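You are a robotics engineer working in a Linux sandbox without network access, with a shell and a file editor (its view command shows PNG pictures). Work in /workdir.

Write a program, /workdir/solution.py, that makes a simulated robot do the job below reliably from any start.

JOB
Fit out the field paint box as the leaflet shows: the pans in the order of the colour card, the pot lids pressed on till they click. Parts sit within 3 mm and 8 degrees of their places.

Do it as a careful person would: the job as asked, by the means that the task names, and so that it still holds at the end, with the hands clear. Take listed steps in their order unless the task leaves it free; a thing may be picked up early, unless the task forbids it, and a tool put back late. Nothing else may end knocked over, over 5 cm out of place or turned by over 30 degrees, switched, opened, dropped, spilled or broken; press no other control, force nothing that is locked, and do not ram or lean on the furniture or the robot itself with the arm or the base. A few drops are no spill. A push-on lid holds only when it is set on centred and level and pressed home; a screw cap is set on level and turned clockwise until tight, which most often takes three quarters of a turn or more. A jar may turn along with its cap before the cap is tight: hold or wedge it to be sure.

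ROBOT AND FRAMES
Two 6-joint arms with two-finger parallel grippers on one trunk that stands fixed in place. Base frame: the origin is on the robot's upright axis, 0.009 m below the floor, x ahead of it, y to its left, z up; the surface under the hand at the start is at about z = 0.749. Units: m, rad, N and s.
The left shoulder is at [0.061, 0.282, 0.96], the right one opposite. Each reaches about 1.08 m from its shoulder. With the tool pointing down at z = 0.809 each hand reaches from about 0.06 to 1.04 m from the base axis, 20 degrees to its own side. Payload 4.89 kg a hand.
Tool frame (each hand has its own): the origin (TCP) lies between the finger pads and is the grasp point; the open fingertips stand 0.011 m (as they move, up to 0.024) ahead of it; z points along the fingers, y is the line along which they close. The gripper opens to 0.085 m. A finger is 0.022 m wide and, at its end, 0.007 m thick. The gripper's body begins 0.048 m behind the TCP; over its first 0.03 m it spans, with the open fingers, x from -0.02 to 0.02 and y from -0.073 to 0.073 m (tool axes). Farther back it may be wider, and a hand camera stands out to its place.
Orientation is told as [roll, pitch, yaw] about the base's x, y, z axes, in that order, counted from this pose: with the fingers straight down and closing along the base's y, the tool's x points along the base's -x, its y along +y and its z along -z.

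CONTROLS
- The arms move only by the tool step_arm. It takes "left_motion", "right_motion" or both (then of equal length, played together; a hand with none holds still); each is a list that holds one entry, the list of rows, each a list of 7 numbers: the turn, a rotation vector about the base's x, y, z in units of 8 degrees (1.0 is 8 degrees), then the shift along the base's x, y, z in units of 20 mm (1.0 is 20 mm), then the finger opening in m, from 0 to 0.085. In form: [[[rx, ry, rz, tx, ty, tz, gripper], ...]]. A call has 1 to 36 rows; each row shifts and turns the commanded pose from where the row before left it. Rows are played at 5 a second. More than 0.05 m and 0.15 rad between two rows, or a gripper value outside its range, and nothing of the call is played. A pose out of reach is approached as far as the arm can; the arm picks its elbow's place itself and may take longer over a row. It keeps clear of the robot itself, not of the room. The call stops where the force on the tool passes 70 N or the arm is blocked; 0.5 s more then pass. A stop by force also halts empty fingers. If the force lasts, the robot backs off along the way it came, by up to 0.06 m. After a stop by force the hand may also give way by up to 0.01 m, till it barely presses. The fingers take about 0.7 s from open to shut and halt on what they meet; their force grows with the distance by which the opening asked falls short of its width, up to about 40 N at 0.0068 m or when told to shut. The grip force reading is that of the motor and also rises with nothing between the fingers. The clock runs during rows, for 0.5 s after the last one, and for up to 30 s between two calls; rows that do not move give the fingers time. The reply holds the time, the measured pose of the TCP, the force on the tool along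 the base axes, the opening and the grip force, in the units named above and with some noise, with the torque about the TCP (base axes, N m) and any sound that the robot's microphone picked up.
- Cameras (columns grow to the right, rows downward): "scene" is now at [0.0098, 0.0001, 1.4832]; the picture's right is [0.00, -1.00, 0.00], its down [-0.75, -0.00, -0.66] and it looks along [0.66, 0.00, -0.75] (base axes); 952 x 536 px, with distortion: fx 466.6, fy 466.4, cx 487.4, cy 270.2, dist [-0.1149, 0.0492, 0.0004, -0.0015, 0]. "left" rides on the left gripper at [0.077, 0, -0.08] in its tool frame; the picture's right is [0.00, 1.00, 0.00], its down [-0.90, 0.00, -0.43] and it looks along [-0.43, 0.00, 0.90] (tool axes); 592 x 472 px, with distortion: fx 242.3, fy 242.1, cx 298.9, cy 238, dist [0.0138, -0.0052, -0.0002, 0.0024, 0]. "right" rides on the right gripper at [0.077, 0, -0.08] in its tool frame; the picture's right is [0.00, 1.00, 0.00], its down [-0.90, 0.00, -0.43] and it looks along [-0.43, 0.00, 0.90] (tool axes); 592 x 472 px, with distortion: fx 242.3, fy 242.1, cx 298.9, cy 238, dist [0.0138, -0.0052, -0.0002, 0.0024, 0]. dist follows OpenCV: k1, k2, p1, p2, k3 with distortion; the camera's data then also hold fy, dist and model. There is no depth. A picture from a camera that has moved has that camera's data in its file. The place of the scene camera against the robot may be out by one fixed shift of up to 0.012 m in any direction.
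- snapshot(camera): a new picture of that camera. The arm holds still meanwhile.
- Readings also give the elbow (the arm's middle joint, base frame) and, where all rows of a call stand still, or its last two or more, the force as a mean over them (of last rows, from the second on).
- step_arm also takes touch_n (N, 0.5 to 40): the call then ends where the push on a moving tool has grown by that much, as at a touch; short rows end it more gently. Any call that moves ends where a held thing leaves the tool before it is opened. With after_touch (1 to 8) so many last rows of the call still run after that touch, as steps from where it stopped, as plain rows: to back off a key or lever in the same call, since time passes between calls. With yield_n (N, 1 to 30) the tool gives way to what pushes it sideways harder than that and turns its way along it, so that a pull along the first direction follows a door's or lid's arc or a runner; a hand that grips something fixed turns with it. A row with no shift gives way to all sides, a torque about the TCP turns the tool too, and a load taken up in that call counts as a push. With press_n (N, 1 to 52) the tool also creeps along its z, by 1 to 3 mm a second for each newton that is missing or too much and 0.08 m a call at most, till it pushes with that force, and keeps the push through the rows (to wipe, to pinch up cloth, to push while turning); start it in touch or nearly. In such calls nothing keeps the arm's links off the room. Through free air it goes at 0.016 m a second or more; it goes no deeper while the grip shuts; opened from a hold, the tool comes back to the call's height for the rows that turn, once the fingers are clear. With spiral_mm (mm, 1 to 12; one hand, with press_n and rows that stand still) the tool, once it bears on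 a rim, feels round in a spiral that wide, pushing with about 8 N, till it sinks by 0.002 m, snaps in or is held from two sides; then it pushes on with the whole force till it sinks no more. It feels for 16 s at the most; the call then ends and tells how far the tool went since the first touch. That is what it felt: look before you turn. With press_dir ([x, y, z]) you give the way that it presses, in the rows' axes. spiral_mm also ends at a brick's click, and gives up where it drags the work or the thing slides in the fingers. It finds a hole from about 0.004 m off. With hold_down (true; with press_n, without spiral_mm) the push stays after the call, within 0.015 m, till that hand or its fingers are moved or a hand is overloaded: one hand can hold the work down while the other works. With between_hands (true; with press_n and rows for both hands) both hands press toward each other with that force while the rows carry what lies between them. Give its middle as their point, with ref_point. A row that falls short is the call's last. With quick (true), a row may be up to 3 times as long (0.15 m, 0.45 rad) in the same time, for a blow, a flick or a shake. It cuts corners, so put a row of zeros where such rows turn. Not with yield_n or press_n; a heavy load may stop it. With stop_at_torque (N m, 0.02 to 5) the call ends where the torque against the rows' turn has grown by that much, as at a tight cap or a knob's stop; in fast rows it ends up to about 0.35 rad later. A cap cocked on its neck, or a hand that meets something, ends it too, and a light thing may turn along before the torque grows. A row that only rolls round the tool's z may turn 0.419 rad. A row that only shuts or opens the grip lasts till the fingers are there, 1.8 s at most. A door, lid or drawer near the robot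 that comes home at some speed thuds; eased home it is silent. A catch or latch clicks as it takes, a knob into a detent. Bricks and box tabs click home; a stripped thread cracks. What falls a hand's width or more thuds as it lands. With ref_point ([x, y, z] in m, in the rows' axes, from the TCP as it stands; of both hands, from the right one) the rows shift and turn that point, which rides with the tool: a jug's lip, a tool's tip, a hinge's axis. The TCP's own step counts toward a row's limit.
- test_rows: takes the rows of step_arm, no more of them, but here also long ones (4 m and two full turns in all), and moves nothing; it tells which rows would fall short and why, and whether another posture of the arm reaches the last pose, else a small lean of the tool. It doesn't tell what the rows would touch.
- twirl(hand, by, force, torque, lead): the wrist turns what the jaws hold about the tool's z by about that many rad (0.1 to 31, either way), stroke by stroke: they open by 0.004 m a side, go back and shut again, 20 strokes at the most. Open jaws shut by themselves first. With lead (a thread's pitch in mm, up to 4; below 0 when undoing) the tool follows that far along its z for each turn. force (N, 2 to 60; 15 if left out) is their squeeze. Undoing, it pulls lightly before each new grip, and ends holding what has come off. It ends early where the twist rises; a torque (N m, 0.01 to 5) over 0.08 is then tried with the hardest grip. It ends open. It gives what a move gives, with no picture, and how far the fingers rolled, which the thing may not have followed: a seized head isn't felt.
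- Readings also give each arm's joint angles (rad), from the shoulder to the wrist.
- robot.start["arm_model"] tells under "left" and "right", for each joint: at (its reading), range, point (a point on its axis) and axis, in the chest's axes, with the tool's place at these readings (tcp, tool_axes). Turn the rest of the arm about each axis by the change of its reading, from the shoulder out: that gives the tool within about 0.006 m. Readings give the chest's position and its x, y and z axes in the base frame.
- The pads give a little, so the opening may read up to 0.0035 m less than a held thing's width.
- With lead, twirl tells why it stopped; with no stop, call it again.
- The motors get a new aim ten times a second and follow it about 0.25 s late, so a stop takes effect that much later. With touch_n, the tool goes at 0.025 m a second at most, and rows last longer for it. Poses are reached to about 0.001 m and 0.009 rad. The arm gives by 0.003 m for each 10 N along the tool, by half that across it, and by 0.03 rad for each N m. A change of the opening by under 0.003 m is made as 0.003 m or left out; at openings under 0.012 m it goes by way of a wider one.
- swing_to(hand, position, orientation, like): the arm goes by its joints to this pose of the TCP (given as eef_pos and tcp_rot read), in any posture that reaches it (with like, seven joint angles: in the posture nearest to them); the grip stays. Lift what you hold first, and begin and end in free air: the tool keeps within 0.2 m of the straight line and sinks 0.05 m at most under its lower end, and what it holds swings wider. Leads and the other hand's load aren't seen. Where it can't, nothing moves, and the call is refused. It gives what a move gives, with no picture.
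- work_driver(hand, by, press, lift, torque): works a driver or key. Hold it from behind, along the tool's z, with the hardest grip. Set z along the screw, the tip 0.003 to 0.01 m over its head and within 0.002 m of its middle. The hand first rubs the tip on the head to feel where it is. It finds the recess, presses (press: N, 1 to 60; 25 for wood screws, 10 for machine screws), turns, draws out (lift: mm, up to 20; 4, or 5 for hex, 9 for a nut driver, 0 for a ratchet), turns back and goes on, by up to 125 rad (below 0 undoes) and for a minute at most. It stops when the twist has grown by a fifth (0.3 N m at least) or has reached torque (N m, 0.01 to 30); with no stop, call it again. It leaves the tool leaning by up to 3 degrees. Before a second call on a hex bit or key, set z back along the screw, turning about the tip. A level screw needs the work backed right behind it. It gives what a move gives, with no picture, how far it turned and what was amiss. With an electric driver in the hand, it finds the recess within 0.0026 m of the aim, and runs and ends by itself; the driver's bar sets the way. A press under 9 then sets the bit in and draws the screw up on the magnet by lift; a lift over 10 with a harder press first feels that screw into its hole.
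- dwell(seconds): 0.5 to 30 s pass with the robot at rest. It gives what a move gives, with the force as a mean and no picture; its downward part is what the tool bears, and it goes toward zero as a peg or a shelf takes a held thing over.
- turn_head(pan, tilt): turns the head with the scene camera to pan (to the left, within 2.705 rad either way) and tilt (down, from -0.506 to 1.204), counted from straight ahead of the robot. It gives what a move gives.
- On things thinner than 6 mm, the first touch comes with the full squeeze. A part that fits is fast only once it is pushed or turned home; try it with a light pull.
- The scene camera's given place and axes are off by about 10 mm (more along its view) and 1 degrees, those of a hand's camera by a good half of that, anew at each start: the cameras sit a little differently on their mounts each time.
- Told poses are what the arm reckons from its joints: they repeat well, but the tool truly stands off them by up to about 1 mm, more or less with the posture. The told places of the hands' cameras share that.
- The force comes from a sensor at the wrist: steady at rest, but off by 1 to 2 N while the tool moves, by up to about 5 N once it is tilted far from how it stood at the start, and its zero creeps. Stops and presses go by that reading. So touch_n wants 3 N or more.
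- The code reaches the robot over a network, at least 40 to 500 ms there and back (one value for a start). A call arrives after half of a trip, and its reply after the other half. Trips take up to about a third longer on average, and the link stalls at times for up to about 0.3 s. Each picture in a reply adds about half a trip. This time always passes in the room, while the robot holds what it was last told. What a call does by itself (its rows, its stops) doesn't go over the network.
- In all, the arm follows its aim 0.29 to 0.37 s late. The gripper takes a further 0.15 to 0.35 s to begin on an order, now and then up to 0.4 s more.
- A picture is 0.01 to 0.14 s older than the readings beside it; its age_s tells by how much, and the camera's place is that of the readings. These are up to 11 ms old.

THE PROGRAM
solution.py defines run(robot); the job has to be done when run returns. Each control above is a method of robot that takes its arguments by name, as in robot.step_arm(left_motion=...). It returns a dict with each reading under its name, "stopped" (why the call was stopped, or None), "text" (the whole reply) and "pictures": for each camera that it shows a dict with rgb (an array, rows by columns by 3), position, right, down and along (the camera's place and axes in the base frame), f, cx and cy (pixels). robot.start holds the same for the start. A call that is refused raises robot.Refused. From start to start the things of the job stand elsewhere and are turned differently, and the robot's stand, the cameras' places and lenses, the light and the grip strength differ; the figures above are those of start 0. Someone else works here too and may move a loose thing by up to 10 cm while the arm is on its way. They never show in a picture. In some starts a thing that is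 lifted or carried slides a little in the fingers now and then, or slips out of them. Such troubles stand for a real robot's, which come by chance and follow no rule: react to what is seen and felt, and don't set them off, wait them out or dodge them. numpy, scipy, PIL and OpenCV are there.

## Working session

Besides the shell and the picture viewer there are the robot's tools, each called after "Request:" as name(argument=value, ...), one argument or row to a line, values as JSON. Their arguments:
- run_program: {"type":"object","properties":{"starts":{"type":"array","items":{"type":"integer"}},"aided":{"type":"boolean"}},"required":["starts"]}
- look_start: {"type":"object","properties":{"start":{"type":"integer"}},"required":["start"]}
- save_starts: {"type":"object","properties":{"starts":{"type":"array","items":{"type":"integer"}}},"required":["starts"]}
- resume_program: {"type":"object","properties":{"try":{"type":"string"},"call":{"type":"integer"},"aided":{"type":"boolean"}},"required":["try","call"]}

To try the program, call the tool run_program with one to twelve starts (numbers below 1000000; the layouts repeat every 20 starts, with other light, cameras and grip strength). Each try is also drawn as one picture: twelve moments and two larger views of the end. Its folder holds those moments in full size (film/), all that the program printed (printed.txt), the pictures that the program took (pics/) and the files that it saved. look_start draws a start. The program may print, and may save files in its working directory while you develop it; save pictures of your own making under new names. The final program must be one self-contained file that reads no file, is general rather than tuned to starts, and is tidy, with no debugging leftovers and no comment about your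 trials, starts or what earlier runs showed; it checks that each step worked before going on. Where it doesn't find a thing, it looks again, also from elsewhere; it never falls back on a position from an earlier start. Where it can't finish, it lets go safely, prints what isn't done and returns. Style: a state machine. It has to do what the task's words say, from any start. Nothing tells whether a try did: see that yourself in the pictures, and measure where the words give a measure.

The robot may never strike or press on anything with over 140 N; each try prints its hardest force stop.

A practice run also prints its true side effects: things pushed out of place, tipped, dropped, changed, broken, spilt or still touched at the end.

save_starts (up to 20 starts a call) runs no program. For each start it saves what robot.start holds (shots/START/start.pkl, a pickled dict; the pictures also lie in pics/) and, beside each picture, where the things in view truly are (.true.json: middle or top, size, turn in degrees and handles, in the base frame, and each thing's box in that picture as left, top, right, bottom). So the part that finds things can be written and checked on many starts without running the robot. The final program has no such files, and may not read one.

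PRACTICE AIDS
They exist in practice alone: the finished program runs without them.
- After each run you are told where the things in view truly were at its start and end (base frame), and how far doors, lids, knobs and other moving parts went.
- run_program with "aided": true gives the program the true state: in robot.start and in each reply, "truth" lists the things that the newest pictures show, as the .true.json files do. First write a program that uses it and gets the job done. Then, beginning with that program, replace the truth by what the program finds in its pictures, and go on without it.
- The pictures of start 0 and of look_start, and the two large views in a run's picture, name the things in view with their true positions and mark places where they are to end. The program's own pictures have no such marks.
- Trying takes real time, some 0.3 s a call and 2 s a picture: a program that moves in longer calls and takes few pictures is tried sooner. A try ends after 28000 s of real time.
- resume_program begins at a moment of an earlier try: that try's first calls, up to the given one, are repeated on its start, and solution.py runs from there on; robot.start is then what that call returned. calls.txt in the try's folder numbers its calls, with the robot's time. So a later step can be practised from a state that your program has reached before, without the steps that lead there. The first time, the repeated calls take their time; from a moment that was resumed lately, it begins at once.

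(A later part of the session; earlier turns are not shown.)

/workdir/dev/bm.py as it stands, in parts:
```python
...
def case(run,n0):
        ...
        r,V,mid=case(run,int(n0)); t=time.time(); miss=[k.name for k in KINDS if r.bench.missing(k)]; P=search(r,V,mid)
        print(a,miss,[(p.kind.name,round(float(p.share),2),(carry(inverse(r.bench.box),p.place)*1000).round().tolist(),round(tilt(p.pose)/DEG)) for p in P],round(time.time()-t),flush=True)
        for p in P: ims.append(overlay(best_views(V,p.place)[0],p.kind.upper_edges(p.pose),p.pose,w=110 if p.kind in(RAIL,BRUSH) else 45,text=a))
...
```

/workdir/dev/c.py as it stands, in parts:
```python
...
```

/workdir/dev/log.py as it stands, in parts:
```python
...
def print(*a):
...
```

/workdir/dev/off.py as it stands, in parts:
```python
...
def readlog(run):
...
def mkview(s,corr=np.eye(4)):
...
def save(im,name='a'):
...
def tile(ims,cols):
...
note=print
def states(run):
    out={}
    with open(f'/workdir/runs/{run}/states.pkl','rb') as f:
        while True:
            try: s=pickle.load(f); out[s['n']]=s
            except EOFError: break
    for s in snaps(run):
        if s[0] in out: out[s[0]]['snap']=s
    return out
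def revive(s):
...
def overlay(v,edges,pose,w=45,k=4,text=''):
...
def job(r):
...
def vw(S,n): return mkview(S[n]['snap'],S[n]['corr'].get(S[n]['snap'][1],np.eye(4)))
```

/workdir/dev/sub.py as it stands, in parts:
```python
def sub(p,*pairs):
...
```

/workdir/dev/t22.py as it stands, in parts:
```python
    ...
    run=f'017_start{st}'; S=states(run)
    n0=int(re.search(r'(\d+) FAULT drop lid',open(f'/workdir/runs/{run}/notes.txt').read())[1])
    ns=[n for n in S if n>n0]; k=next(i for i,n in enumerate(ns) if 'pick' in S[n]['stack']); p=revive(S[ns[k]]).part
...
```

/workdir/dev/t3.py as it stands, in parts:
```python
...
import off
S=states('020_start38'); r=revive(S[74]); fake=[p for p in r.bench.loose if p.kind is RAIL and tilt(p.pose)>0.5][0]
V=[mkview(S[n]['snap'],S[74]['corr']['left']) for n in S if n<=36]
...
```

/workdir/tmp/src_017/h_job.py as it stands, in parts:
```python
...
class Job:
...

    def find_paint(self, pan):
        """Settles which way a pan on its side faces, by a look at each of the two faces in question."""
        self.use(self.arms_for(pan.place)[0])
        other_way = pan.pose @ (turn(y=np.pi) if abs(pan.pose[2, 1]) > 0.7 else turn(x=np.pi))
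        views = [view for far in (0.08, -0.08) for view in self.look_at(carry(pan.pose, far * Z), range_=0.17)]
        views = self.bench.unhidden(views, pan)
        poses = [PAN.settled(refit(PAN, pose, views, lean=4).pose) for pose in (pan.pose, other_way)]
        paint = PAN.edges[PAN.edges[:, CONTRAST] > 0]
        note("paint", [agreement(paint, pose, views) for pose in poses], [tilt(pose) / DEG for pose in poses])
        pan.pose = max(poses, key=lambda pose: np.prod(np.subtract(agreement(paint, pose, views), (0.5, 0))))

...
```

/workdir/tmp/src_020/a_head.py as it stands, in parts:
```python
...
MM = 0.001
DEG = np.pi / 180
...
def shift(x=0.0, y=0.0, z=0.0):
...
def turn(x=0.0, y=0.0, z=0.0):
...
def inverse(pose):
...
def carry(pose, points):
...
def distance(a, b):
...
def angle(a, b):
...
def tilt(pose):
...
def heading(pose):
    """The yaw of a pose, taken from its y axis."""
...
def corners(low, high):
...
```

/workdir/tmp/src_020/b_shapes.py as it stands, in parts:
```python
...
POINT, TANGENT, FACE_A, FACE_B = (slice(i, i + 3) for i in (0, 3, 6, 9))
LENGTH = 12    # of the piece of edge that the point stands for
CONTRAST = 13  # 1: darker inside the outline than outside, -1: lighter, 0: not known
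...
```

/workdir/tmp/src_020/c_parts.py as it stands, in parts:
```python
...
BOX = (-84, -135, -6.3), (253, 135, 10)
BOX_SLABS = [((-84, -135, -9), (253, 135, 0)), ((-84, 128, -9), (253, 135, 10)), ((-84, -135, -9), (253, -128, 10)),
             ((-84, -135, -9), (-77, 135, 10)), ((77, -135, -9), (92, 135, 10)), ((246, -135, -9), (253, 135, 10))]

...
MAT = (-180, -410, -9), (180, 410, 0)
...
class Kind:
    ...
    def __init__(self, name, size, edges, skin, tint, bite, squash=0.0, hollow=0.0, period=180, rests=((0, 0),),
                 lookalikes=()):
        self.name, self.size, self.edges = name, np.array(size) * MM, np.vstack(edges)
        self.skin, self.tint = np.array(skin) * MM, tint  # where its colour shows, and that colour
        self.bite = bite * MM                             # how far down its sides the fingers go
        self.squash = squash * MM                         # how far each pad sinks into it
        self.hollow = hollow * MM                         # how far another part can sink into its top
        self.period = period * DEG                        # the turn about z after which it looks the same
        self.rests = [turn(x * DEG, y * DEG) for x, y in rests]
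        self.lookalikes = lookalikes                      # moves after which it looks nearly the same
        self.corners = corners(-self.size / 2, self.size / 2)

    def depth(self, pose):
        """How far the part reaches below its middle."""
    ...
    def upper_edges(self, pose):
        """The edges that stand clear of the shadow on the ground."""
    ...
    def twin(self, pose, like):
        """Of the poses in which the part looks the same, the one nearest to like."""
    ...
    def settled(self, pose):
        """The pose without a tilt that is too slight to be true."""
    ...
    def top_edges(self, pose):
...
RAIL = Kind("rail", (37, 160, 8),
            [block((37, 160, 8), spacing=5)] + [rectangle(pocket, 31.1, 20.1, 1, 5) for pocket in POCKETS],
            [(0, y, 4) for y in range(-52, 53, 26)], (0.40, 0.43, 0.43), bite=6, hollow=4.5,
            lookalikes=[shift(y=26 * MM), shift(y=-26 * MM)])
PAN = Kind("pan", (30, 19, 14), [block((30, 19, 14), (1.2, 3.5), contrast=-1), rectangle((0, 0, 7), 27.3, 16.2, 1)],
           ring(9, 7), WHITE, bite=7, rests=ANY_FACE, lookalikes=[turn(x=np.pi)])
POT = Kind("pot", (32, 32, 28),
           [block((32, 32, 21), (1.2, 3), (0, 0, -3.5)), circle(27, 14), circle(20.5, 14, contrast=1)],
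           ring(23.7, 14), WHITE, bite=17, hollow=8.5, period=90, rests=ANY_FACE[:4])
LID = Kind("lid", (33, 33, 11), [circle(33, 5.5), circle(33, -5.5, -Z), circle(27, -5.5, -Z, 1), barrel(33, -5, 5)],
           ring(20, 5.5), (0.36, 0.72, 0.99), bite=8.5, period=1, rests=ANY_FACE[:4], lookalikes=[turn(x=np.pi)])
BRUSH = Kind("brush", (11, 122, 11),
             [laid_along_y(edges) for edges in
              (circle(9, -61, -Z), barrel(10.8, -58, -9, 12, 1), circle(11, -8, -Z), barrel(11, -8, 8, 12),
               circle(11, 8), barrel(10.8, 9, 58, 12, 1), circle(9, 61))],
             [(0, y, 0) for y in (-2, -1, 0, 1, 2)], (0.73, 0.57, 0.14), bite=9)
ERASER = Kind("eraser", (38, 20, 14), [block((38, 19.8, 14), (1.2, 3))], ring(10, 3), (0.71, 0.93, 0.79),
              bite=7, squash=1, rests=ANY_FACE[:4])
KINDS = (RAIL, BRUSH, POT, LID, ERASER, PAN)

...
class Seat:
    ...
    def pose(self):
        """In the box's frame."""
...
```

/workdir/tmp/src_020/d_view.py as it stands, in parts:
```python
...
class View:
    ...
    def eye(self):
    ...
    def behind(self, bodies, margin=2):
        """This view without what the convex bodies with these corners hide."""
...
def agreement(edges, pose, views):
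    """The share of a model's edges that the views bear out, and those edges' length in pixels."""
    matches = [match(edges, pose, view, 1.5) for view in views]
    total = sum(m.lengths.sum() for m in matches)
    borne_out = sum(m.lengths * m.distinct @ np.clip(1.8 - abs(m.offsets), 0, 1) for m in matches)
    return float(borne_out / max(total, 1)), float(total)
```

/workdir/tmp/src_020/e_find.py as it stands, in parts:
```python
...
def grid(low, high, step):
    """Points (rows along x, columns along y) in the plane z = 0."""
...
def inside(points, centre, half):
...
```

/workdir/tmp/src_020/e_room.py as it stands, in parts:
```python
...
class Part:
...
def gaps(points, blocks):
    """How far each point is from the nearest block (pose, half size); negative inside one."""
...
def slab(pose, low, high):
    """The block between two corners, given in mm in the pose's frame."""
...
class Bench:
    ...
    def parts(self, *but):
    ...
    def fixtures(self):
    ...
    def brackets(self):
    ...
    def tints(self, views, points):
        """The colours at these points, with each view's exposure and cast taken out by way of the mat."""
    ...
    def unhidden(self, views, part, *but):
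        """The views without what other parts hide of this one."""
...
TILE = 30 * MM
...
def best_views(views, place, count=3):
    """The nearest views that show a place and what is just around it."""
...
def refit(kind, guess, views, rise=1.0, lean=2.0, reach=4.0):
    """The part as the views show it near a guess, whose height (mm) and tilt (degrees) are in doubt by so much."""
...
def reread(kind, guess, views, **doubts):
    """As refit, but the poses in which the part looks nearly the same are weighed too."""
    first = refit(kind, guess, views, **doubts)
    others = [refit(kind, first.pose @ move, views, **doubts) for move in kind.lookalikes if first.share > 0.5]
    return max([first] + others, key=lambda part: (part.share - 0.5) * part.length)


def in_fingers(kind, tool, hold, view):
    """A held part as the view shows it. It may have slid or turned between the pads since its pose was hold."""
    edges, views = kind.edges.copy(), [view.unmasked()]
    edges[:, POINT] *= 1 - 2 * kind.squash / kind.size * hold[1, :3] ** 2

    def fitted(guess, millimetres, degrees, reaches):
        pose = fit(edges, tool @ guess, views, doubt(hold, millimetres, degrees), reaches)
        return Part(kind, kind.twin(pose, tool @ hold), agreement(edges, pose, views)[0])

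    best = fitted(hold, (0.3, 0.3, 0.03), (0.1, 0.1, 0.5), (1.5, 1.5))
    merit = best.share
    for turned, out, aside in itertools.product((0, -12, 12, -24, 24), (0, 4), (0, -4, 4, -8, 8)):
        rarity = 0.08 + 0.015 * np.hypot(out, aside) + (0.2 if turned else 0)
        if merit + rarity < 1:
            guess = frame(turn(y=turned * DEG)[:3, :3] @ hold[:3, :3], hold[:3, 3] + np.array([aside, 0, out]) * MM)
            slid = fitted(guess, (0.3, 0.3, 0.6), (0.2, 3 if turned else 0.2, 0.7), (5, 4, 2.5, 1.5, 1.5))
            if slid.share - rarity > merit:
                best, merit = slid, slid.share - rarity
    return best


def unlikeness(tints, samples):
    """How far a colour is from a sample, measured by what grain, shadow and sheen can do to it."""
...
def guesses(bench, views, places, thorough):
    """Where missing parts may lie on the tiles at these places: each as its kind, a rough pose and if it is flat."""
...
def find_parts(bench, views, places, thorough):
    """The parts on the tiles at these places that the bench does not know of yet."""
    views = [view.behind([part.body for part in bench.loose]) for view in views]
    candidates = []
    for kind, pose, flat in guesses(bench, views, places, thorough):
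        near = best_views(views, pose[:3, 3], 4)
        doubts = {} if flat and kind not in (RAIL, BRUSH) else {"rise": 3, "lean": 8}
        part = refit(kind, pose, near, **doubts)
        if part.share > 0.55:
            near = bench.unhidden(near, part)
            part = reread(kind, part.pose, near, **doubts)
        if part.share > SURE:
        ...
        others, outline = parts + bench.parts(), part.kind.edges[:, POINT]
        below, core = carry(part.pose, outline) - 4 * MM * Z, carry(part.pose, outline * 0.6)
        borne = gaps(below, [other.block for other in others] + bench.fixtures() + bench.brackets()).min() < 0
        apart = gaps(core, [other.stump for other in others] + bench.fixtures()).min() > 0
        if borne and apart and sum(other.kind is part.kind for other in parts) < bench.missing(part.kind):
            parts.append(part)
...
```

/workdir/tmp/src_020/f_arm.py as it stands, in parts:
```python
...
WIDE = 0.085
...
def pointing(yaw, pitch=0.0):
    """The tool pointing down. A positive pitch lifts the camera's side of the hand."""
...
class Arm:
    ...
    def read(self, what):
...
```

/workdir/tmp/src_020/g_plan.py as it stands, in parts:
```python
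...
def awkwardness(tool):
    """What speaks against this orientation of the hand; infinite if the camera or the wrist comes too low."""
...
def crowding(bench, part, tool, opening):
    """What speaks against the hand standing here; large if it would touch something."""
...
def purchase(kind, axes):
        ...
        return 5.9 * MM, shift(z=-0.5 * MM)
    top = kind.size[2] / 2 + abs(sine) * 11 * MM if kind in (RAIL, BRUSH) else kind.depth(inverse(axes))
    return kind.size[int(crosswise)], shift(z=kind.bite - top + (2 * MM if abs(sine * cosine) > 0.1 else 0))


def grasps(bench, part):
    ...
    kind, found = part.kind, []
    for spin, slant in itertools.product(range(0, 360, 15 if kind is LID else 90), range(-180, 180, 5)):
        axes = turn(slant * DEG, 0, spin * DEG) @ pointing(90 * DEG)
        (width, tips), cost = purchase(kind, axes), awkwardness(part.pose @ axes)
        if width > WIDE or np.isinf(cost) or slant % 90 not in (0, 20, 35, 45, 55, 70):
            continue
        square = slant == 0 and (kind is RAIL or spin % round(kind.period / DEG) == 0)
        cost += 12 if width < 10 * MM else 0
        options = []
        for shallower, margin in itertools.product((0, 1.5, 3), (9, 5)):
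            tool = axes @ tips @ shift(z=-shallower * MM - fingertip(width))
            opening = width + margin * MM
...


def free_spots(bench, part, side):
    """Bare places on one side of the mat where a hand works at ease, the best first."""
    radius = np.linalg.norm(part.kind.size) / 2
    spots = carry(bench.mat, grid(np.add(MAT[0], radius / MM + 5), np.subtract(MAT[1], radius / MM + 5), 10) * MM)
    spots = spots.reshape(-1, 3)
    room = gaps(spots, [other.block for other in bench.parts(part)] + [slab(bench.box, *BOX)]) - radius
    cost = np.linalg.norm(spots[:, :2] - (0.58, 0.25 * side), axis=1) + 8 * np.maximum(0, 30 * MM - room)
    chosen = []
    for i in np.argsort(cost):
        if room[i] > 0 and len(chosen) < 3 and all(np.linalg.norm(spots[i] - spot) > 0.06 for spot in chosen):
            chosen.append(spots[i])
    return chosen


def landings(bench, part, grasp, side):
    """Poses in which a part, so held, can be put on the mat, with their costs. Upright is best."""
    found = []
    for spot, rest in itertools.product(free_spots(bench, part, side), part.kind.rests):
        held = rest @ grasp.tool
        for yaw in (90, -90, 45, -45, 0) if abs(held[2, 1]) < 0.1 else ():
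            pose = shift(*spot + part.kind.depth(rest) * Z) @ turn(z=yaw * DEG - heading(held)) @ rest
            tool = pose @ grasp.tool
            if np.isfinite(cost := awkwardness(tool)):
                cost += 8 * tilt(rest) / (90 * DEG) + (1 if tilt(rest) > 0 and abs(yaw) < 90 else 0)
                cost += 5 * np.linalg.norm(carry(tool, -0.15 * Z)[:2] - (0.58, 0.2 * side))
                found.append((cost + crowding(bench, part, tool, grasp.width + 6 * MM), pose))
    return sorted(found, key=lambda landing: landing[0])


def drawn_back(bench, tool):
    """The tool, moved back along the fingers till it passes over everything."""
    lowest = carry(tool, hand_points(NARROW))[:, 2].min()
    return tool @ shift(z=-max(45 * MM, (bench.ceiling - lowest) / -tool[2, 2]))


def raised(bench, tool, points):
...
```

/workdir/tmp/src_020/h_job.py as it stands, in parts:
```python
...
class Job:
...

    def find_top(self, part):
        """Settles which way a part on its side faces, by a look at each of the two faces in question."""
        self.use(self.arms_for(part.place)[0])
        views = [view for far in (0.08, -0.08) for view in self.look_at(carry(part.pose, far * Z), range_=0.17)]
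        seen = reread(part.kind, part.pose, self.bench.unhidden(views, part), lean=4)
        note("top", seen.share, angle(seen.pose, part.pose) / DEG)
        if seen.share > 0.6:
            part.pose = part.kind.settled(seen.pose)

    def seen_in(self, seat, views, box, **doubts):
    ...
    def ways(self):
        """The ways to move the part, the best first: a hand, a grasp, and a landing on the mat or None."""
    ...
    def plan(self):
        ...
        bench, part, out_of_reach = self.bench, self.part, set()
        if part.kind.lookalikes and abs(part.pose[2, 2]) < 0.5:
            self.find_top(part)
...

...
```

View /workdir/tmp/a.png

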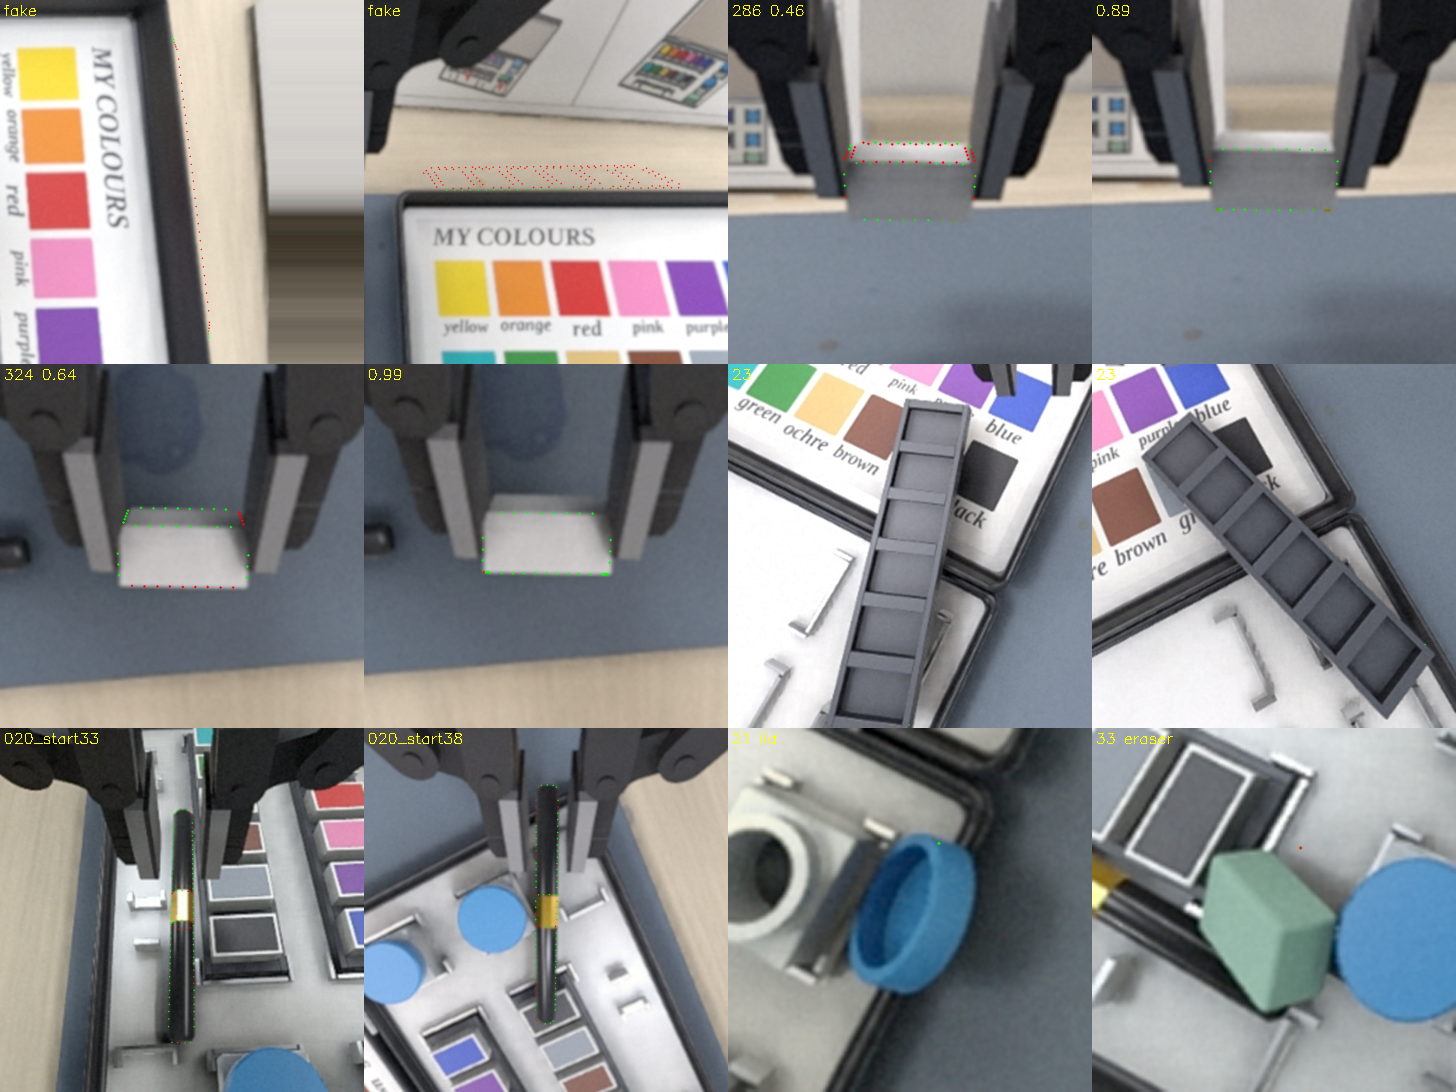

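```bash
cd /workdir/dev && export OMP_NUM_THREADS=1 && cat > t4.py <<'E'
from bm import *
import off
ims=[]
for d in sorted(glob.glob('../runs/01[3-9]_*')+glob.glob('../runs/02*')):
    run=d.split('/')[-1]
    if not os.path.exists(d+'/states.pkl'): continue
    txt=open(d+'/notes.txt').read()
    if ' paint ' not in txt and ' top ' not in txt: continue
    S=states(run); groups=[]; prev=False
    for n in S:
        on=any(f in S[n]['stack'] for f in('find_top','find_paint'))
        if on and not prev: groups.append([])
        if on: groups[-1].append(n)
        prev=on
    for g in groups:
        r=revive(S[g[-1]]); p=r.part; V=r.bench.unhidden([vw(S,n) for n in g],p); k=p.kind
        R=[refit(k,p.pose@m,V,lean=4) for m in (np.eye(4),k.lookalikes[0])]
        mark=k.edges[k.edges[:,CONTRAST]>0]
        print(run,g,k.name,'ev',[round((q.share-.5)*q.length) for q in R],'share',[round(float(q.share),2) for q in R],'mark',[round(np.prod(np.subtract(agreement(mark,k.settled(q.pose),V),(.5,0)))) for q in R],[round(np.prod(np.subtract(agreement(mark,q.pose,V),(.5,0)))) for q in R],'d %.1f'%(distance(R[0].pose,R[1].pose)*1000))
        if run=='020_start38' and g[-1]<300: ims+=[overlay(v,k.edges,q.pose,w=35) for q in R for v in V]
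save(tile(ims,4))
E
python3 t4.py
```

```text
015_start18 [129, 132] pan ev [109, 75] share [0.98, 0.86] mark [19, -43] [19, -12] d 1.7
015_start18 [337, 340] pan ev [87, 77] share [0.92, 0.88] mark [42, -22] [41, 7] d 1.7
015_start3 [286, 289] pan ev [93, 90] share [0.91, 0.91] mark [34, -30] [36, 2] d 1.6
015_start3 [314, 317] pan ev [88, 72] share [0.92, 0.85] mark [36, -42] [40, -12] d 1.8
015_start9 [104, 107] pan ev [96, 87] share [0.96, 1.0] mark [-54, 18] [-2, 17] d 1.2
015_start9 [135, 138] pan ev [136, 130] share [1.0, 0.97] mark [50, -32] [50, 0] d 1.2
015_start9 [263, 266] pan ev [112, 112] share [0.91, 0.91] mark [33, -11] [30, 6] d 1.2
016_start7 [119, 122] pan ev [98, 102] share [0.99, 0.94] mark [25, -56] [25, -6] d 1.2
016_start7 [143, 146] pan ev [98, 106] share [0.97, 0.95] mark [28, -51] [30, -2] d 1.2
016_start7 [167, 170] pan ev [101, 105] share [0.98, 0.95] mark [30, -54] [30, -4] d 1.2
016_start7 [191, 194] pan ev [103, 103] share [0.98, 0.94] mark [30, -54] [30, -5] d 1.2
016_start7 [215, 218] pan ev [103, 107] share [0.98, 0.95] mark [28, -54] [28, -4] d 1.2
016_start7 [246, 249] pan ev [135, 126] share [0.99, 0.96] mark [17, -45] [16, -6] d 1.2
017_start11 [128, 131] pan ev [94, 84] share [0.94, 0.97] mark [-49, 13] [-7, 12] d 1.1
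017_start11 [159, 162] pan ev [137, 124] share [1.0, 0.95] mark [42, -46] [40, -6] d 1.2
017_start11 [190, 193] pan ev [118, 113] share [0.95, 0.93] mark [51, -4] [50, 11] d 1.1
017_start11 [221, 224] pan ev [134, 127] share [0.99, 0.97] mark [51, -44] [51, -6] d 1.2
017_start12 [211] pan ev [52, 63] share [0.99, 0.93] mark [0, -1] [0, 1] d 0.8
017_start12 [239, 242] pan ev [136, 125] share [1.0, 0.96] mark [48, -44] [48, -6] d 1.2
017_start12 [270, 273] pan ev [132, 126] share [0.98, 0.96] mark [52, -43] [52, -6] d 1.1
017_start14 [150, 153] pan ev [122, 123] share [1.0, 0.98] mark [41, -42] [41, 3] d 1.2
017_start14 [208, 211] pan ev [-71, -76] share [0.22, 0.21] mark [-38, -47] [-38, -47] d 1.1
017_start14 [287, 290] pan ev [100, 70] share [0.94, 0.84] mark [42, -41] [40, -11] d 1.7
017_start14 [517, 520] pan ev [88, 80] share [0.92, 0.89] mark [42, -32] [40, -2] d 1.8
017_start15 [197, 200] pan ev [108, 82] share [0.98, 0.87] mark [39, -43] [38, -12] d 1.8
017_start15 [542, 545] pan ev [87, 82] share [0.82, 0.8] mark [44, 42] [45, 43] d 1.0
017_start15 [566, 569] pan ev [91, 86] share [0.84, 0.82] mark [43, 27] [41, 31] d 1.1
017_start15 [590, 593] pan ev [83, 88] share [0.8, 0.82] mark [39, 44] [39, 48] d 1.0
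017_start15 [621, 624] pan ev [121, 121] share [0.94, 0.94] mark [12, -48] [12, -6] d 1.2
017_start16 [216, 219] pan ev [109, 74] share [0.98, 0.86] mark [41, -35] [40, -8] d 1.7
017_start16 [247, 250] pan ev [85, 81] share [0.91, 0.89] mark [41, -31] [40, -1] d 1.8
017_start17 [128, 131] pan ev [81, 92] share [0.96, 0.93] mark [13, -54] [13, -7] d 1.1
017_start17 [159, 162] pan ev [132, 119] share [0.99, 0.94] mark [16, -44] [15, -5] d 1.3
017_start17 [211, 214] pan ev [88, 84] share [0.92, 0.91] mark [19, -33] [24, -2] d 1.8
019_start6 [129, 132] lid ev [78, 102] share [0.78, 0.89] mark [-41, 2] [-47, 13] d 0.3
019_start6 [315, 318] lid ev [89, 77] share [0.86, 0.78] mark [5, -42] [16, -46] d 0.2
019_start8 [129, 132] lid ev [76, 100] share [0.79, 0.88] mark [-34, 11] [-43, 27] d 0.3
019_start8 [315, 318] lid ev [96, 79] share [0.89, 0.79] mark [12, -41] [40, -45] d 0.3
019_start8 [346, 349] lid ev [77, 92] share [0.78, 0.87] mark [-37, 5] [-45, 20] d 0.3
020_start21 [724, 727] lid ev [91, 69] share [0.82, 0.76] mark [1, -32] [13, -25] d 0.4
020_start27 [126, 129] pan ev [113, 117] share [0.95, 0.98] mark [-53, 39] [-3, 39] d 1.2
020_start27 [157, 160] pan ev [124, 135] share [0.95, 0.99] mark [-40, 24] [-6, 26] d 1.2
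020_start27 [214, 217] pan ev [90, 95] share [1.0, 0.94] mark [17, -54] [18, -4] d 1.1
020_start27 [245, 248] pan ev [133, 124] share [0.99, 0.96] mark [12, -52] [9, -6] d 1.2
020_start33 [106] pan ev [77, 60] share [0.97, 1.0] mark [0, 0] [9, 0] d 1.0
020_start33 [134, 137] pan ev [135, 127] share [0.99, 0.97] mark [8, -43] [8, -5] d 1.3
020_start33 [164, 167] pan ev [114, 113] share [1.0, 0.96] mark [12, -57] [12, -5] d 1.2
020_start33 [195, 198] pan ev [135, 125] share [0.99, 0.96] mark [16, -34] [21, -2] d 1.3
020_start38 [243, 246] pan ev [124, 122] share [0.95, 0.95] mark [7, -53] [7, -6] d 1.2
020_start38 [274, 277] pan ev [125, 126] share [0.96, 0.96] mark [-52, 9] [-5, 7] d 1.2
020_start38 [356, 359] pan ev [129, 121] share [0.97, 0.94] mark [10, -50] [9, -6] d 1.2
020_start38 [387, 390] pan ev [124, 123] share [0.95, 0.95] mark [-52, 7] [-5, 7] d 1.2
020_start38 [418, 421] pan ev [122, 124] share [0.94, 0.95] mark [-52, 7] [-6, 7] d 1.2
020_start38 [449, 452] pan ev [134, 124] share [0.99, 0.95] mark [7, -28] [9, -7] d 1.1
020_start39 [700, 703] lid ev [89, 65] share [0.82, 0.76] mark [-12, -37] [-9, -28] d 0.2
```

View /workdir/tmp/a.png

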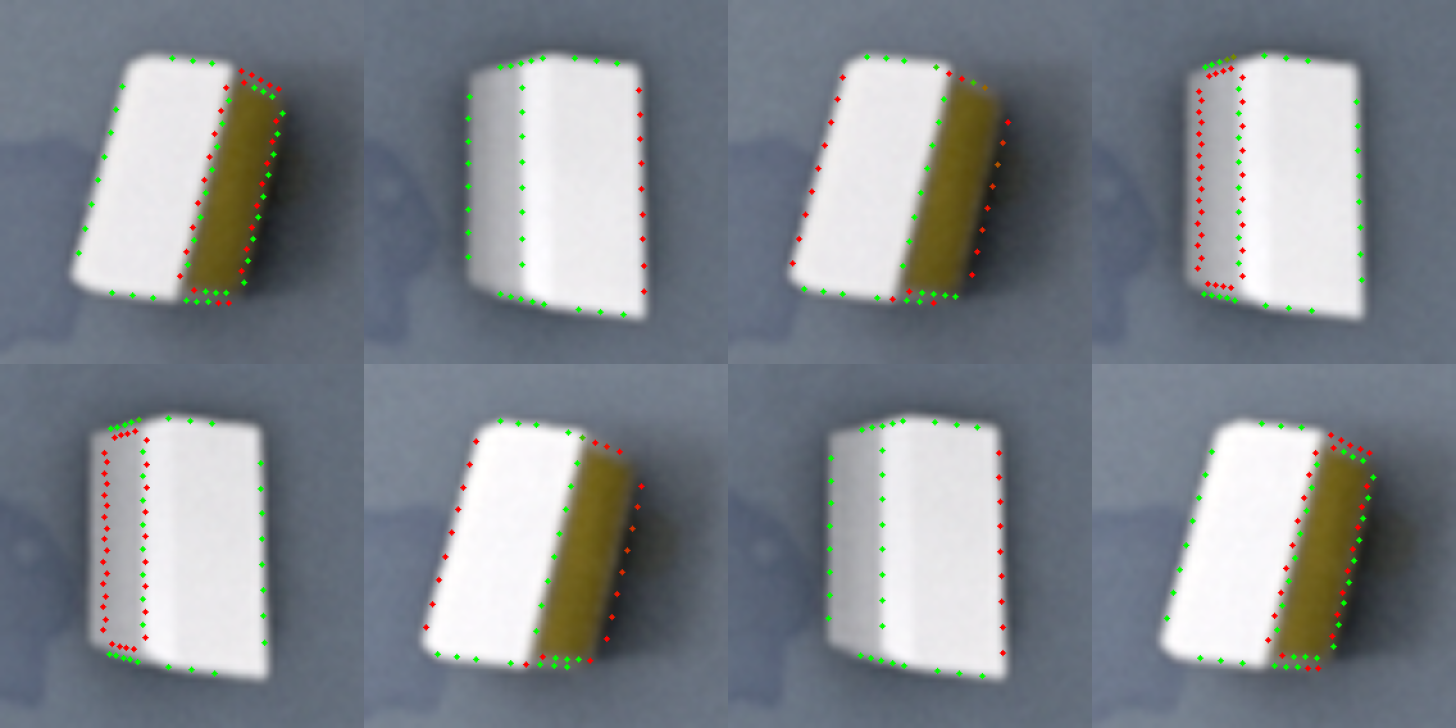

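```bash
cd /workdir/dev && export OMP_NUM_THREADS=1 && awk '$1>=115 && $1<=275' ../runs/016_start7/notes.txt | grep -E "plan|##" | cut -c1-120;  awk '$1>=215 && $1<=480' ../runs/020_start38/notes.txt | grep -E "plan|##|top" | cut -c1-120; python3 c.py 020_start38 360-362 370-370 391-393 422-424 453-455 | cut -c1-220; python3 - <<'E'
from off import *
L=readlog('020_start38')
for n in (360,391,422): print(L[n][2]['text'][:600]); 
L=readlog('016_start7')
for n in (123,147): print(L[n][2]['text'][:600]); 
E
```

```text
124 plan None left 12.38 yaw -140.91 lean 55.00 aside 0
127 ## PICK: the fingers met something on their way to the pan
148 plan None left 12.46 yaw -140.90 lean 55.00 aside 0
151 ## PICK: the fingers met something on their way to the pan
172 plan None left 12.06 yaw -140.97 lean 55.00 aside 0
175 ## PICK: the fingers met something on their way to the pan
196 plan None left 12.58 yaw -141.07 lean 55.00 aside 0
199 ## PICK: the fingers met something on their way to the pan
220 plan None left 12.69 yaw 38.70 lean 0.00 aside 0
251 plan None left 7.33 yaw -90.19 lean 55.00 aside 0
216 plan None right yaw 96.86 lean 55.00 aside 3
246 top 0.95 0.31
248 plan None right yaw 89.77 lean 0.00 aside 1
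277 top 0.96 7.54
279 plan None right yaw 89.94 lean 55.00 aside 0
302 ## SET_ASIDE: the pan did not stay as it was put down
317 plan None right yaw -0.16 lean 35.00 aside 0
340 ## SET_ASIDE: the pan did not stay as it was put down
359 top 0.97 0.39
361 plan None right yaw 89.84 lean 0.00 aside 1
390 top 0.96 177.69
392 plan None right yaw 89.83 lean 0.00 aside 1
421 top 0.95 178.03
423 plan None right yaw -89.99 lean 0.00 aside 1
452 top 0.99 1.54
454 plan None right yaw 89.72 lean 55.00 aside 0
478 plan pan 1 of the card right yaw 0.31 lean 0.00  0
360 test_rows every row is in reach
361 test_rows every row is in reach
362 r 14 d [-58.96 -84.75  -1.15] op 39.0 {} t 521.8 pos [ 629.9 -234.2  831.7] rot [-0.1  0.  89.8] F [0.6, 0.1, -0.4] w 39.1 0.2  
370 r 18 d [ -0.19   0.16 -15.1 ] op 26.0 {'touch_n': 5} t 536.8 pos [ 629.6 -241.5  785.8] rot [-0.1  0.  90.3] F [0.2, 0.6, 0.2] w 30.0 18.5 row 14 (right hand): the force on the tool changed by as much as was asked 
391 test_rows every row is in reach
392 test_rows every row is in reach
393 r 14 d [-58.99  74.75  -0.88] op 39.0 {} t 560.5 pos [ 630.3 -241.8  830.8] rot [ 0.1  0.  89.9] F [0.3, 0.1, -0.1] w 39.1 0.0  
422 test_rows every row is in reach
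423 test_rows every row is in reach
424 r 16 d [-59.27  74.6   -0.35] op 39.0 {} t 598.9 pos [ 630.  -241.5  832.2] rot [ -0.1  -0.2 -89.9] F [0.2, 0.6, -0.2] w 39.1 0.0  
453 test_rows every row is in reach
454 test_rows every row is in reach
455 r 18 d [-57.84 151.07 -18.28] op 39.0 {} t 642.5 pos [ 630.5 -165.5  814.2] rot [-0.4 55.  89.6] F [-1.1, 0.6, 0.3] w 39.1 0.1  
every row is in reach
every row is in reach
every row is in reach
every row is in reach
every row is in reach
```

```bash
cd /workdir/dev && export OMP_NUM_THREADS=1 && python3 - <<'E'
from sub import sub
sub('h_job.py',
("""        seen = reread(part.kind, part.pose, self.bench.unhidden(views, part), lean=4)
        note("top", seen.share, angle(seen.pose, part.pose) / DEG)
        if seen.share > 0.6:
            part.pose = part.kind.settled(seen.pose)
""","""        kind, views = part.kind, self.bench.unhidden(views, part)
        poses = [kind.settled(refit(kind, part.pose @ turn(x=x), views, lean=4).pose) for x in (0, np.pi)]
        hollow = kind.edges[kind.edges[:, CONTRAST] > 0]
        note("top", [agreement(hollow, pose, views) for pose in poses])
        part.pose = max(poses, key=lambda pose: evidence(*agreement(hollow, pose, views)))
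"""),
("""Settles which way a part on its side faces""","""Settles which way a pan or a lid on its side faces"""),
("if part.kind.lookalikes and abs(part.pose[2, 2]) < 0.5:","if part.kind in (PAN, LID) and abs(part.pose[2, 2]) < 0.5:"))
sub('d_view.py',
("""    return float(borne_out / max(total, 1)), float(total)
""","""    return float(borne_out / max(total, 1)), float(total)


def evidence(share, length):
    \"\"\"How much speaks for a pose, by its agreement.\"\"\"
    return (share - 0.5) * length
"""))
sub('e_room.py',
("key=lambda part: (part.share - 0.5) * part.length)","key=lambda part: evidence(part.share, part.length))"),
("""    edges[:, POINT] *= 1 - 2 * kind.squash / kind.size * hold[1, :3] ** 2
""","""    edges[:, POINT] *= 1 - 2 * kind.squash / kind.size * hold[1, :3] ** 2
    if hold[2, 2] > -0.9:  # held aslant, its top may be in the shade
        edges[:, CONTRAST] = edges[:, CONTRAST].clip(0)
"""),
("""        return Part(kind, kind.twin(pose, tool @ hold), agreement(edges, pose, views)[0])
""","""        share, length = agreement(edges, pose, views)
        return Part(kind, kind.twin(pose, tool @ hold), share, length=length)
"""),
("""    merit = best.share
""","""    merit, full = best.share, max(1, 0.9 * best.length)
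"""),
("""            if slid.share - rarity > merit:
                best, merit = slid, slid.share - rarity
""","""            if (score := slid.share * min(1, slid.length / full) - rarity) > merit:
                best, merit = slid, score
"""),
("carry(part.pose, outline) - 4 * MM * Z","carry(part.pose, outline) - 6 * MM * Z"))
sub('c_parts.py',
("((246, -135, -9), (253, 135, 10))]","((246, -135, -9), (253, 135, 10)),\n             ((81, -135, -9), (88, 135, 15))]"),
("                 lookalikes=()):","                 lookalikes=(), handles=(0,)):"),
("""        self.corners = corners(-self.size / 2, self.size / 2)
""","""        self.handles = handles                            # where along y it can be taken
        self.corners = corners(-self.size / 2, self.size / 2)
"""),
("lookalikes=[shift(y=26 * MM), shift(y=-26 * MM)])","lookalikes=[shift(y=26 * MM), shift(y=-26 * MM)], handles=(0, 26, -26))"),
("(0.73, 0.57, 0.14), bite=9)","(0.73, 0.57, 0.14), bite=9, handles=range(-60, 61, 12))"))
sub('g_plan.py',
("""    for spin, slant in itertools.product(range(0, 360, 15 if kind is LID else 90), range(-180, 180, 5)):
        axes = turn(slant * DEG, 0, spin * DEG) @ pointing(90 * DEG)
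""","""    spins = range(0, 360, 15 if kind is LID else 90)
    slants = [slant for slant in range(-180, 180, 5) if slant % 90 in (0, 20, 35, 45, 55, 70)]
    for spin, slant, handle in itertools.product(spins, slants, kind.handles):
        axes = turn(slant * DEG, 0, spin * DEG) @ pointing(90 * DEG)
"""),
("        if width > WIDE or np.isinf(cost) or slant % 90 not in (0, 20, 35, 45, 55, 70):","        if width > WIDE or np.isinf(cost) or slant and handle:"),
("square = slant == 0 and (kind","square = slant == 0 and abs(handle) < 30 and (kind"),
("        cost += 12 if width < 10 * MM else 0\n","        cost += abs(handle) / 10 + (12 if width < 10 * MM else 0)\n"),
("tool = axes @ tips @","tool = shift(y=handle * MM) @ axes @ tips @"))
s=open('/workdir/src/g_plan.py').read()
a=s.index('def free_spots('); b=s.index('def drawn_back(')
s=s[:a]+'''def free_spots(bench, part, side):
    """Bare places on one side of the mat where a hand works at ease, the best first. A long part lies along y."""
    size = part.kind.size
    reach = max(0.0, size[1] - 40 * MM) / 2
    radius = np.linalg.norm(size - 2 * reach * Y) / 2
    border = (radius + reach * Y) / MM + 5
    spots = carry(bench.mat, grid(MAT[0] + border, MAT[1] - border, 10).reshape(-1, 3) * MM)
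    blocks = [other.block for other in bench.parts(part)] + [slab(bench.box, *BOX)]
    room = np.min([gaps(spots + y * Y, blocks) for y in {-reach, -reach / 3, reach / 3, reach}], axis=0) - radius
    cost = np.linalg.norm(spots[:, :2] - (0.58, 0.25 * side), axis=1) + 8 * np.maximum(0, 30 * MM - room)
    chosen = []
    for i in np.argsort(cost):
        if room[i] > 0 and len(chosen) < 3 and all(np.linalg.norm(spots[i] - spot) > 0.06 for spot in chosen):
            chosen.append(spots[i])
    return chosen


def landings(bench, part, grasp, side):
    """Poses in which a part, so held, can be put on the mat, with their costs.

    Upright is best. On its side, it is best taken up again if its top faces the middle of the mat."""
    found = []
    for spot, rest in itertools.product(free_spots(bench, part, side), part.kind.rests):
        held = rest @ grasp.tool
        for yaw in (90, -90, 45, -45, 0) if abs(held[2, 1]) < 0.1 else ():
            pose = shift(*spot + part.kind.depth(rest) * Z) @ turn(z=yaw * DEG - heading(held)) @ rest
            tool = pose @ grasp.tool
            if np.isfinite(cost := awkwardness(tool)) and (part.kind not in LONG or abs(pose[1, 1]) > 0.9):
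                cost += 8 * tilt(rest) / (90 * DEG) + 1.5 * side * pose[1, 2]
                cost += 5 * np.linalg.norm(carry(tool, -0.15 * Z)[:2] - (0.58, 0.2 * side))
                found.append((cost + crowding(bench, part, tool, grasp.width + 6 * MM), pose))
    return sorted(found, key=lambda landing: landing[0])


'''+s[b:]
s=s.replace("kind in (RAIL, BRUSH)","kind in LONG")
open('/workdir/src/g_plan.py','w').write(s)
sub('c_parts.py',("KINDS = (RAIL, BRUSH, POT, LID, ERASER, PAN)","LONG = (RAIL, BRUSH)\nKINDS = (*LONG, POT, LID, ERASER, PAN)"))
sub('e_room.py',("kind not in (RAIL, BRUSH)","kind not in LONG"))
E
cat > t5.py <<'E'
from bm import *
import off
from types import SimpleNamespace
def show(j,n=2):
    j.arms=[SimpleNamespace(side=1,name='l'),SimpleNamespace(side=-1,name='r')]; j.misgrasps=[]; t=time.time()
    for arm,g,l in itertools.islice(j.ways(),n):
        tool=j.part.pose@g.tool; print('   ',arm.name,'handle %.0f'%(g.tool[1,3]*1000),'pick yaw %.0f lean %.0f'%(heading(tool)/DEG,180-tilt(tool)/DEG),l is not None and 'land yaw %.0f lean %.0f'%(heading(l@g.tool)/DEG,180-tilt(l@g.tool)/DEG),round(time.time()-t,1))
for run,n in (('020_start33',601),('020_start38',1015)):
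    S=states(run); n=max(k for k in S if k<=n); r=revive(S[n]); show(job(r))
for run,n,later in (('020_start21',534,696),('020_start33',729,820)):
    r,V,mid=case(run,n); S=states(run); q=revive(S[min(k for k in S if k>later)]).part; b=r.bench; kind=q.kind
    views=[v.behind([p.body for p in b.loose]) for v in V]; near=best_views(views,q.place,4)
    p=refit(kind,q.pose,near,rise=3,lean=8); print(run,kind.name,len(near),p.share)
    n2=b.unhidden(near,p); p=reread(kind,p.pose,n2,rise=3,lean=8); print(p.share,tilt(p.pose)/DEG); t=b.tints(n2,p.skin); print([unlikeness([x],[kind.tint]) for x in t])
    others=b.parts(); outline=kind.edges[:,POINT]
    below, core = carry(p.pose, outline) - 6 * MM * Z, carry(p.pose, outline * 0.6)
    print(gaps(below, [o.block for o in others] + b.fixtures() + b.brackets()).min(), gaps(core, [o.stump for o in others] + b.fixtures()).min())
    tiles = grid((-0.15, -0.15), (0.151, 0.151), TILE).reshape(-1, 3); pl=mid+tiles; pl=pl[inside(pl,p.place,0.02)]
    for k,ps,fl in guesses(b,views,pl,True):
        print(' ',k.name,(ps[:3,3]-p.place)*1000,round(np.arccos(abs(ps[:3,2]@p.pose[:3,2]))/DEG),round(tilt(ps)/DEG),round(refit(k,ps,near,rise=3,lean=8).share,2))
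E
python3 t5.py; python3 bm.py a 020_start23:80
```

```text
way 10.171720249368734 5.258799965882077 0.0
    r handle -48 pick yaw 84 lean 0 land yaw -90 lean 0 0.7
way 10.297760498981086 5.258799965882077 0.0
    r handle -48 pick yaw 84 lean 0 land yaw -90 lean 0 0.7
way 8.255530680335323 3.7729928075187593 0.0
    r handle -36 pick yaw 70 lean 4 land yaw -90 lean 0 0.7
way 8.407272169563884 3.92473429674732 0.0
    r handle 36 pick yaw 70 lean 4 land yaw 90 lean 0 0.7
020_start21 lid 3 0.782236142300189
0.8800218175871599 131.95248335857033
[2.733756654174075, 2.0668912840208766, 2.0458036417209935]
-0.004422780346404694 -0.0004789517757412681
  lid [-1.17 -4.37 -6.85] 29 77 0.81
  lid [ 0.83 -4.37 -5.19] 13 35 0.69
  lid [-1.17 -4.37 -6.98] 33 80 0.83
  lid [ 0.83 -2.37 -3.83] 30 18 0.72
  lid [  0.83  -4.37 -10.19] 13 35 0.64
  lid [-1.17 -2.37 -2.02] 15 62 0.86
  lid [ 0.83 -4.37  3.15] 18 114 0.85
  lid [-1.17 -2.37  2.79] 15 121 0.9
  lid [-1.17 -2.37 -3.82] 36 162 0.45
  lid [-1.17 -4.37 -1.78] 24 108 0.84
  lid [-1.17 -2.37 -3.83] 30 18 0.69
  lid [-1.17 -2.37 -2.43] 11 56 0.9
  lid [-3.17 -2.37 -8.83] 30 18 0.68
  lid [-1.17 -2.37 -2.5 ] 7 55 0.91
  lid [-1.17 -4.37 -7.02] 15 62 0.87
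  lid [0.83 7.63 7.5 ] 7 55 0.66
  lid [ 0.83 -0.37 -0.19] 13 145 0.84
  lid [-3.17 -2.37 -7.47] 29 55 0.63
  lid [ 0.83  5.63 12.5 ] 7 55 0.73
  lid [-1.17  7.63  2.5 ] 7 55 0.6
  lid [-4.2  35.63  7.6 ] 48 0 0.27
020_start33 eraser 0 0.0
0.0 26.409404803057644
[]
-0.004530580790680078 0.004836804356817451
020_start23:80 ['rail'] [('rail', 0.97, [89.0, -80.0, 20.0], 0)] 22
```

```bash
cd /workdir/dev && export OMP_NUM_THREADS=1 && python3 - <<'E'
from sub import sub
sub('e_room.py',("carry(part.pose, outline * 0.6)","carry(part.pose, outline / 2)"),("bench.fixtures()).min() > 0\n","bench.fixtures()).min() > -MM\n"))
E
sed -i '/^    for p in P:$/,$d' fs.py; cat >> fs.py <<'E'
    print('    ',sorted((round(p.length/p.kind.top_edges(p.pose)[:,LENGTH].sum()),p.kind.name) for p in P)[:4])
E
sed -i 's/round(tilt(p.pose)\/DEG)) for p in P\]/round(tilt(p.pose)\/DEG),round(p.length\/p.kind.top_edges(p.pose)[:,LENGTH].sum())) for p in P]/' bm.py
(python3 fs.py 020_start38 020_start23 020_start39 020_start33 015_start18 2>&1 | cut -c1-90 > ../tmp/o1.txt & python3 bm.py a 020_start21:534 11:1072 15:788 14:707 17:580 15:550 020_start39:320 020_start27:494 > ../tmp/o2.txt 2>&1; wait); cat ../tmp/o1.txt ../tmp/o2.txt
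```

```text
020_start38 20 20 minshare 0.76 maxtilt 180 maxd 21.8 24 s {'rail': 1.0, 'brush': 1.0, 'po
     [(533, 'pan'), (811, 'rail'), (2301, 'lid'), (2325, 'pan')]
020_start23 20 20 minshare 0.79 maxtilt 30 maxd 0.1 35 s {'rail': 0.7, 'brush': 0.5, 'pot'
     [(1826, 'pan'), (2025, 'rail'), (2118, 'lid'), (2218, 'pan')]
020_start39 20 20 minshare 0.89 maxtilt 25 maxd 0.6 33 s {'rail': 0.7, 'brush': 1.4, 'pot'
     [(1327, 'pan'), (2215, 'pan'), (2325, 'pan'), (2420, 'pot')]
020_start33 20 20 minshare 0.87 maxtilt 90 maxd 0.3 29 s {'rail': 0.4, 'brush': 0.7, 'pot'
     [(1355, 'pan'), (2307, 'pan'), (2419, 'pan'), (2478, 'pan')]
015_start18 20 20 minshare 0.84 maxtilt 180 maxd 1.9 23 s {'rail': 0.5, 'brush': 1.7, 'pot
     [(530, 'pan'), (2268, 'pan'), (2317, 'pan'), (2318, 'pan')]
020_start21:534 ['lid'] [('lid', 0.91, [53.0, -131.0, 17.0], 134, 2248)] 15
11:1072 ['brush'] [('brush', 0.9, [-47.0, -42.0, 8.0], 3, 2455)] 67
15:788 ['lid'] [('lid', 0.87, [-11.0, -121.0, 17.0], 90, 7025)] 15
14:707 ['pot'] [('pot', 0.93, [81.0, -170.0, 10.0], 90, 3832)] 19
17:580 ['pot'] [('pot', 0.78, [70.0, -124.0, 28.0], 35, 4121)] 19
15:550 ['pan'] [('pan', 0.87, [8.0, -122.0, 9.0], 90, 4386)] 25
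020_start39:320 ['pan'] [('pan', 0.91, [-117.0, 373.0, -5.0], 36, 2994)] 263
020_start27:494 ['pot'] [('pot', 0.8, [16.0, -7.0, 20.0], 49, 2583)] 27
```

```bash
cd /workdir/dev && export OMP_NUM_THREADS=1 && cp fs.py t6.py && cat >> t6.py <<'E'
    V=[mkview(S[k]['snap'],last['corr'][S[k]['snap'][1]]) for k in ns if S[k]['snap'][1]!='scene']; ims=[]
    for p in P:
        if p.kind is RAIL or tilt(p.pose)>1 or p.share<0.85:
            print(p.kind.name,p.share,p.length,p.kind.top_edges(p.pose)[:,LENGTH].sum(),carry(inverse(r.bench.box),p.place)*1000,p.place,tilt(p.pose)/DEG,len(best_views(V,p.place,9)))
            ims+=[overlay(v,p.kind.upper_edges(p.pose),p.pose,w=110 if p.kind is RAIL else 45) for v in best_views(V,p.place,2)]
    save(tile(ims,4))
E
python3 t6.py 020_start38 | tail -n +3
```

```text
rail 0.9809207288269918 817.678604614998 1.0084 [265.33   7.1   -1.83] [0.73 0.13 0.75] 42.094099760623976 9
rail 0.8388438761345736 3693.3659595001745 1.0084 [160.47 179.39  -2.42] [0.61 0.29 0.75] 0.0 5
pot 0.8321601254869809 675.5729618483579 0.2709424657383355 [252.2  270.68   8.3 ] [0.69 0.39 0.76] 8.537736462515939e-07 4
pan 0.9738684073028616 87.12954809024426 0.16339999999999996 [ -76.42 -444.48   -6.03] [ 0.44 -0.36  0.75] 180.0 1
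pan 0.7604328412469961 561.7697194044836 0.1690000000000001 [-114.99 -176.18   -4.52] [ 0.37 -0.1   0.75] 34.25431047738587 3
```

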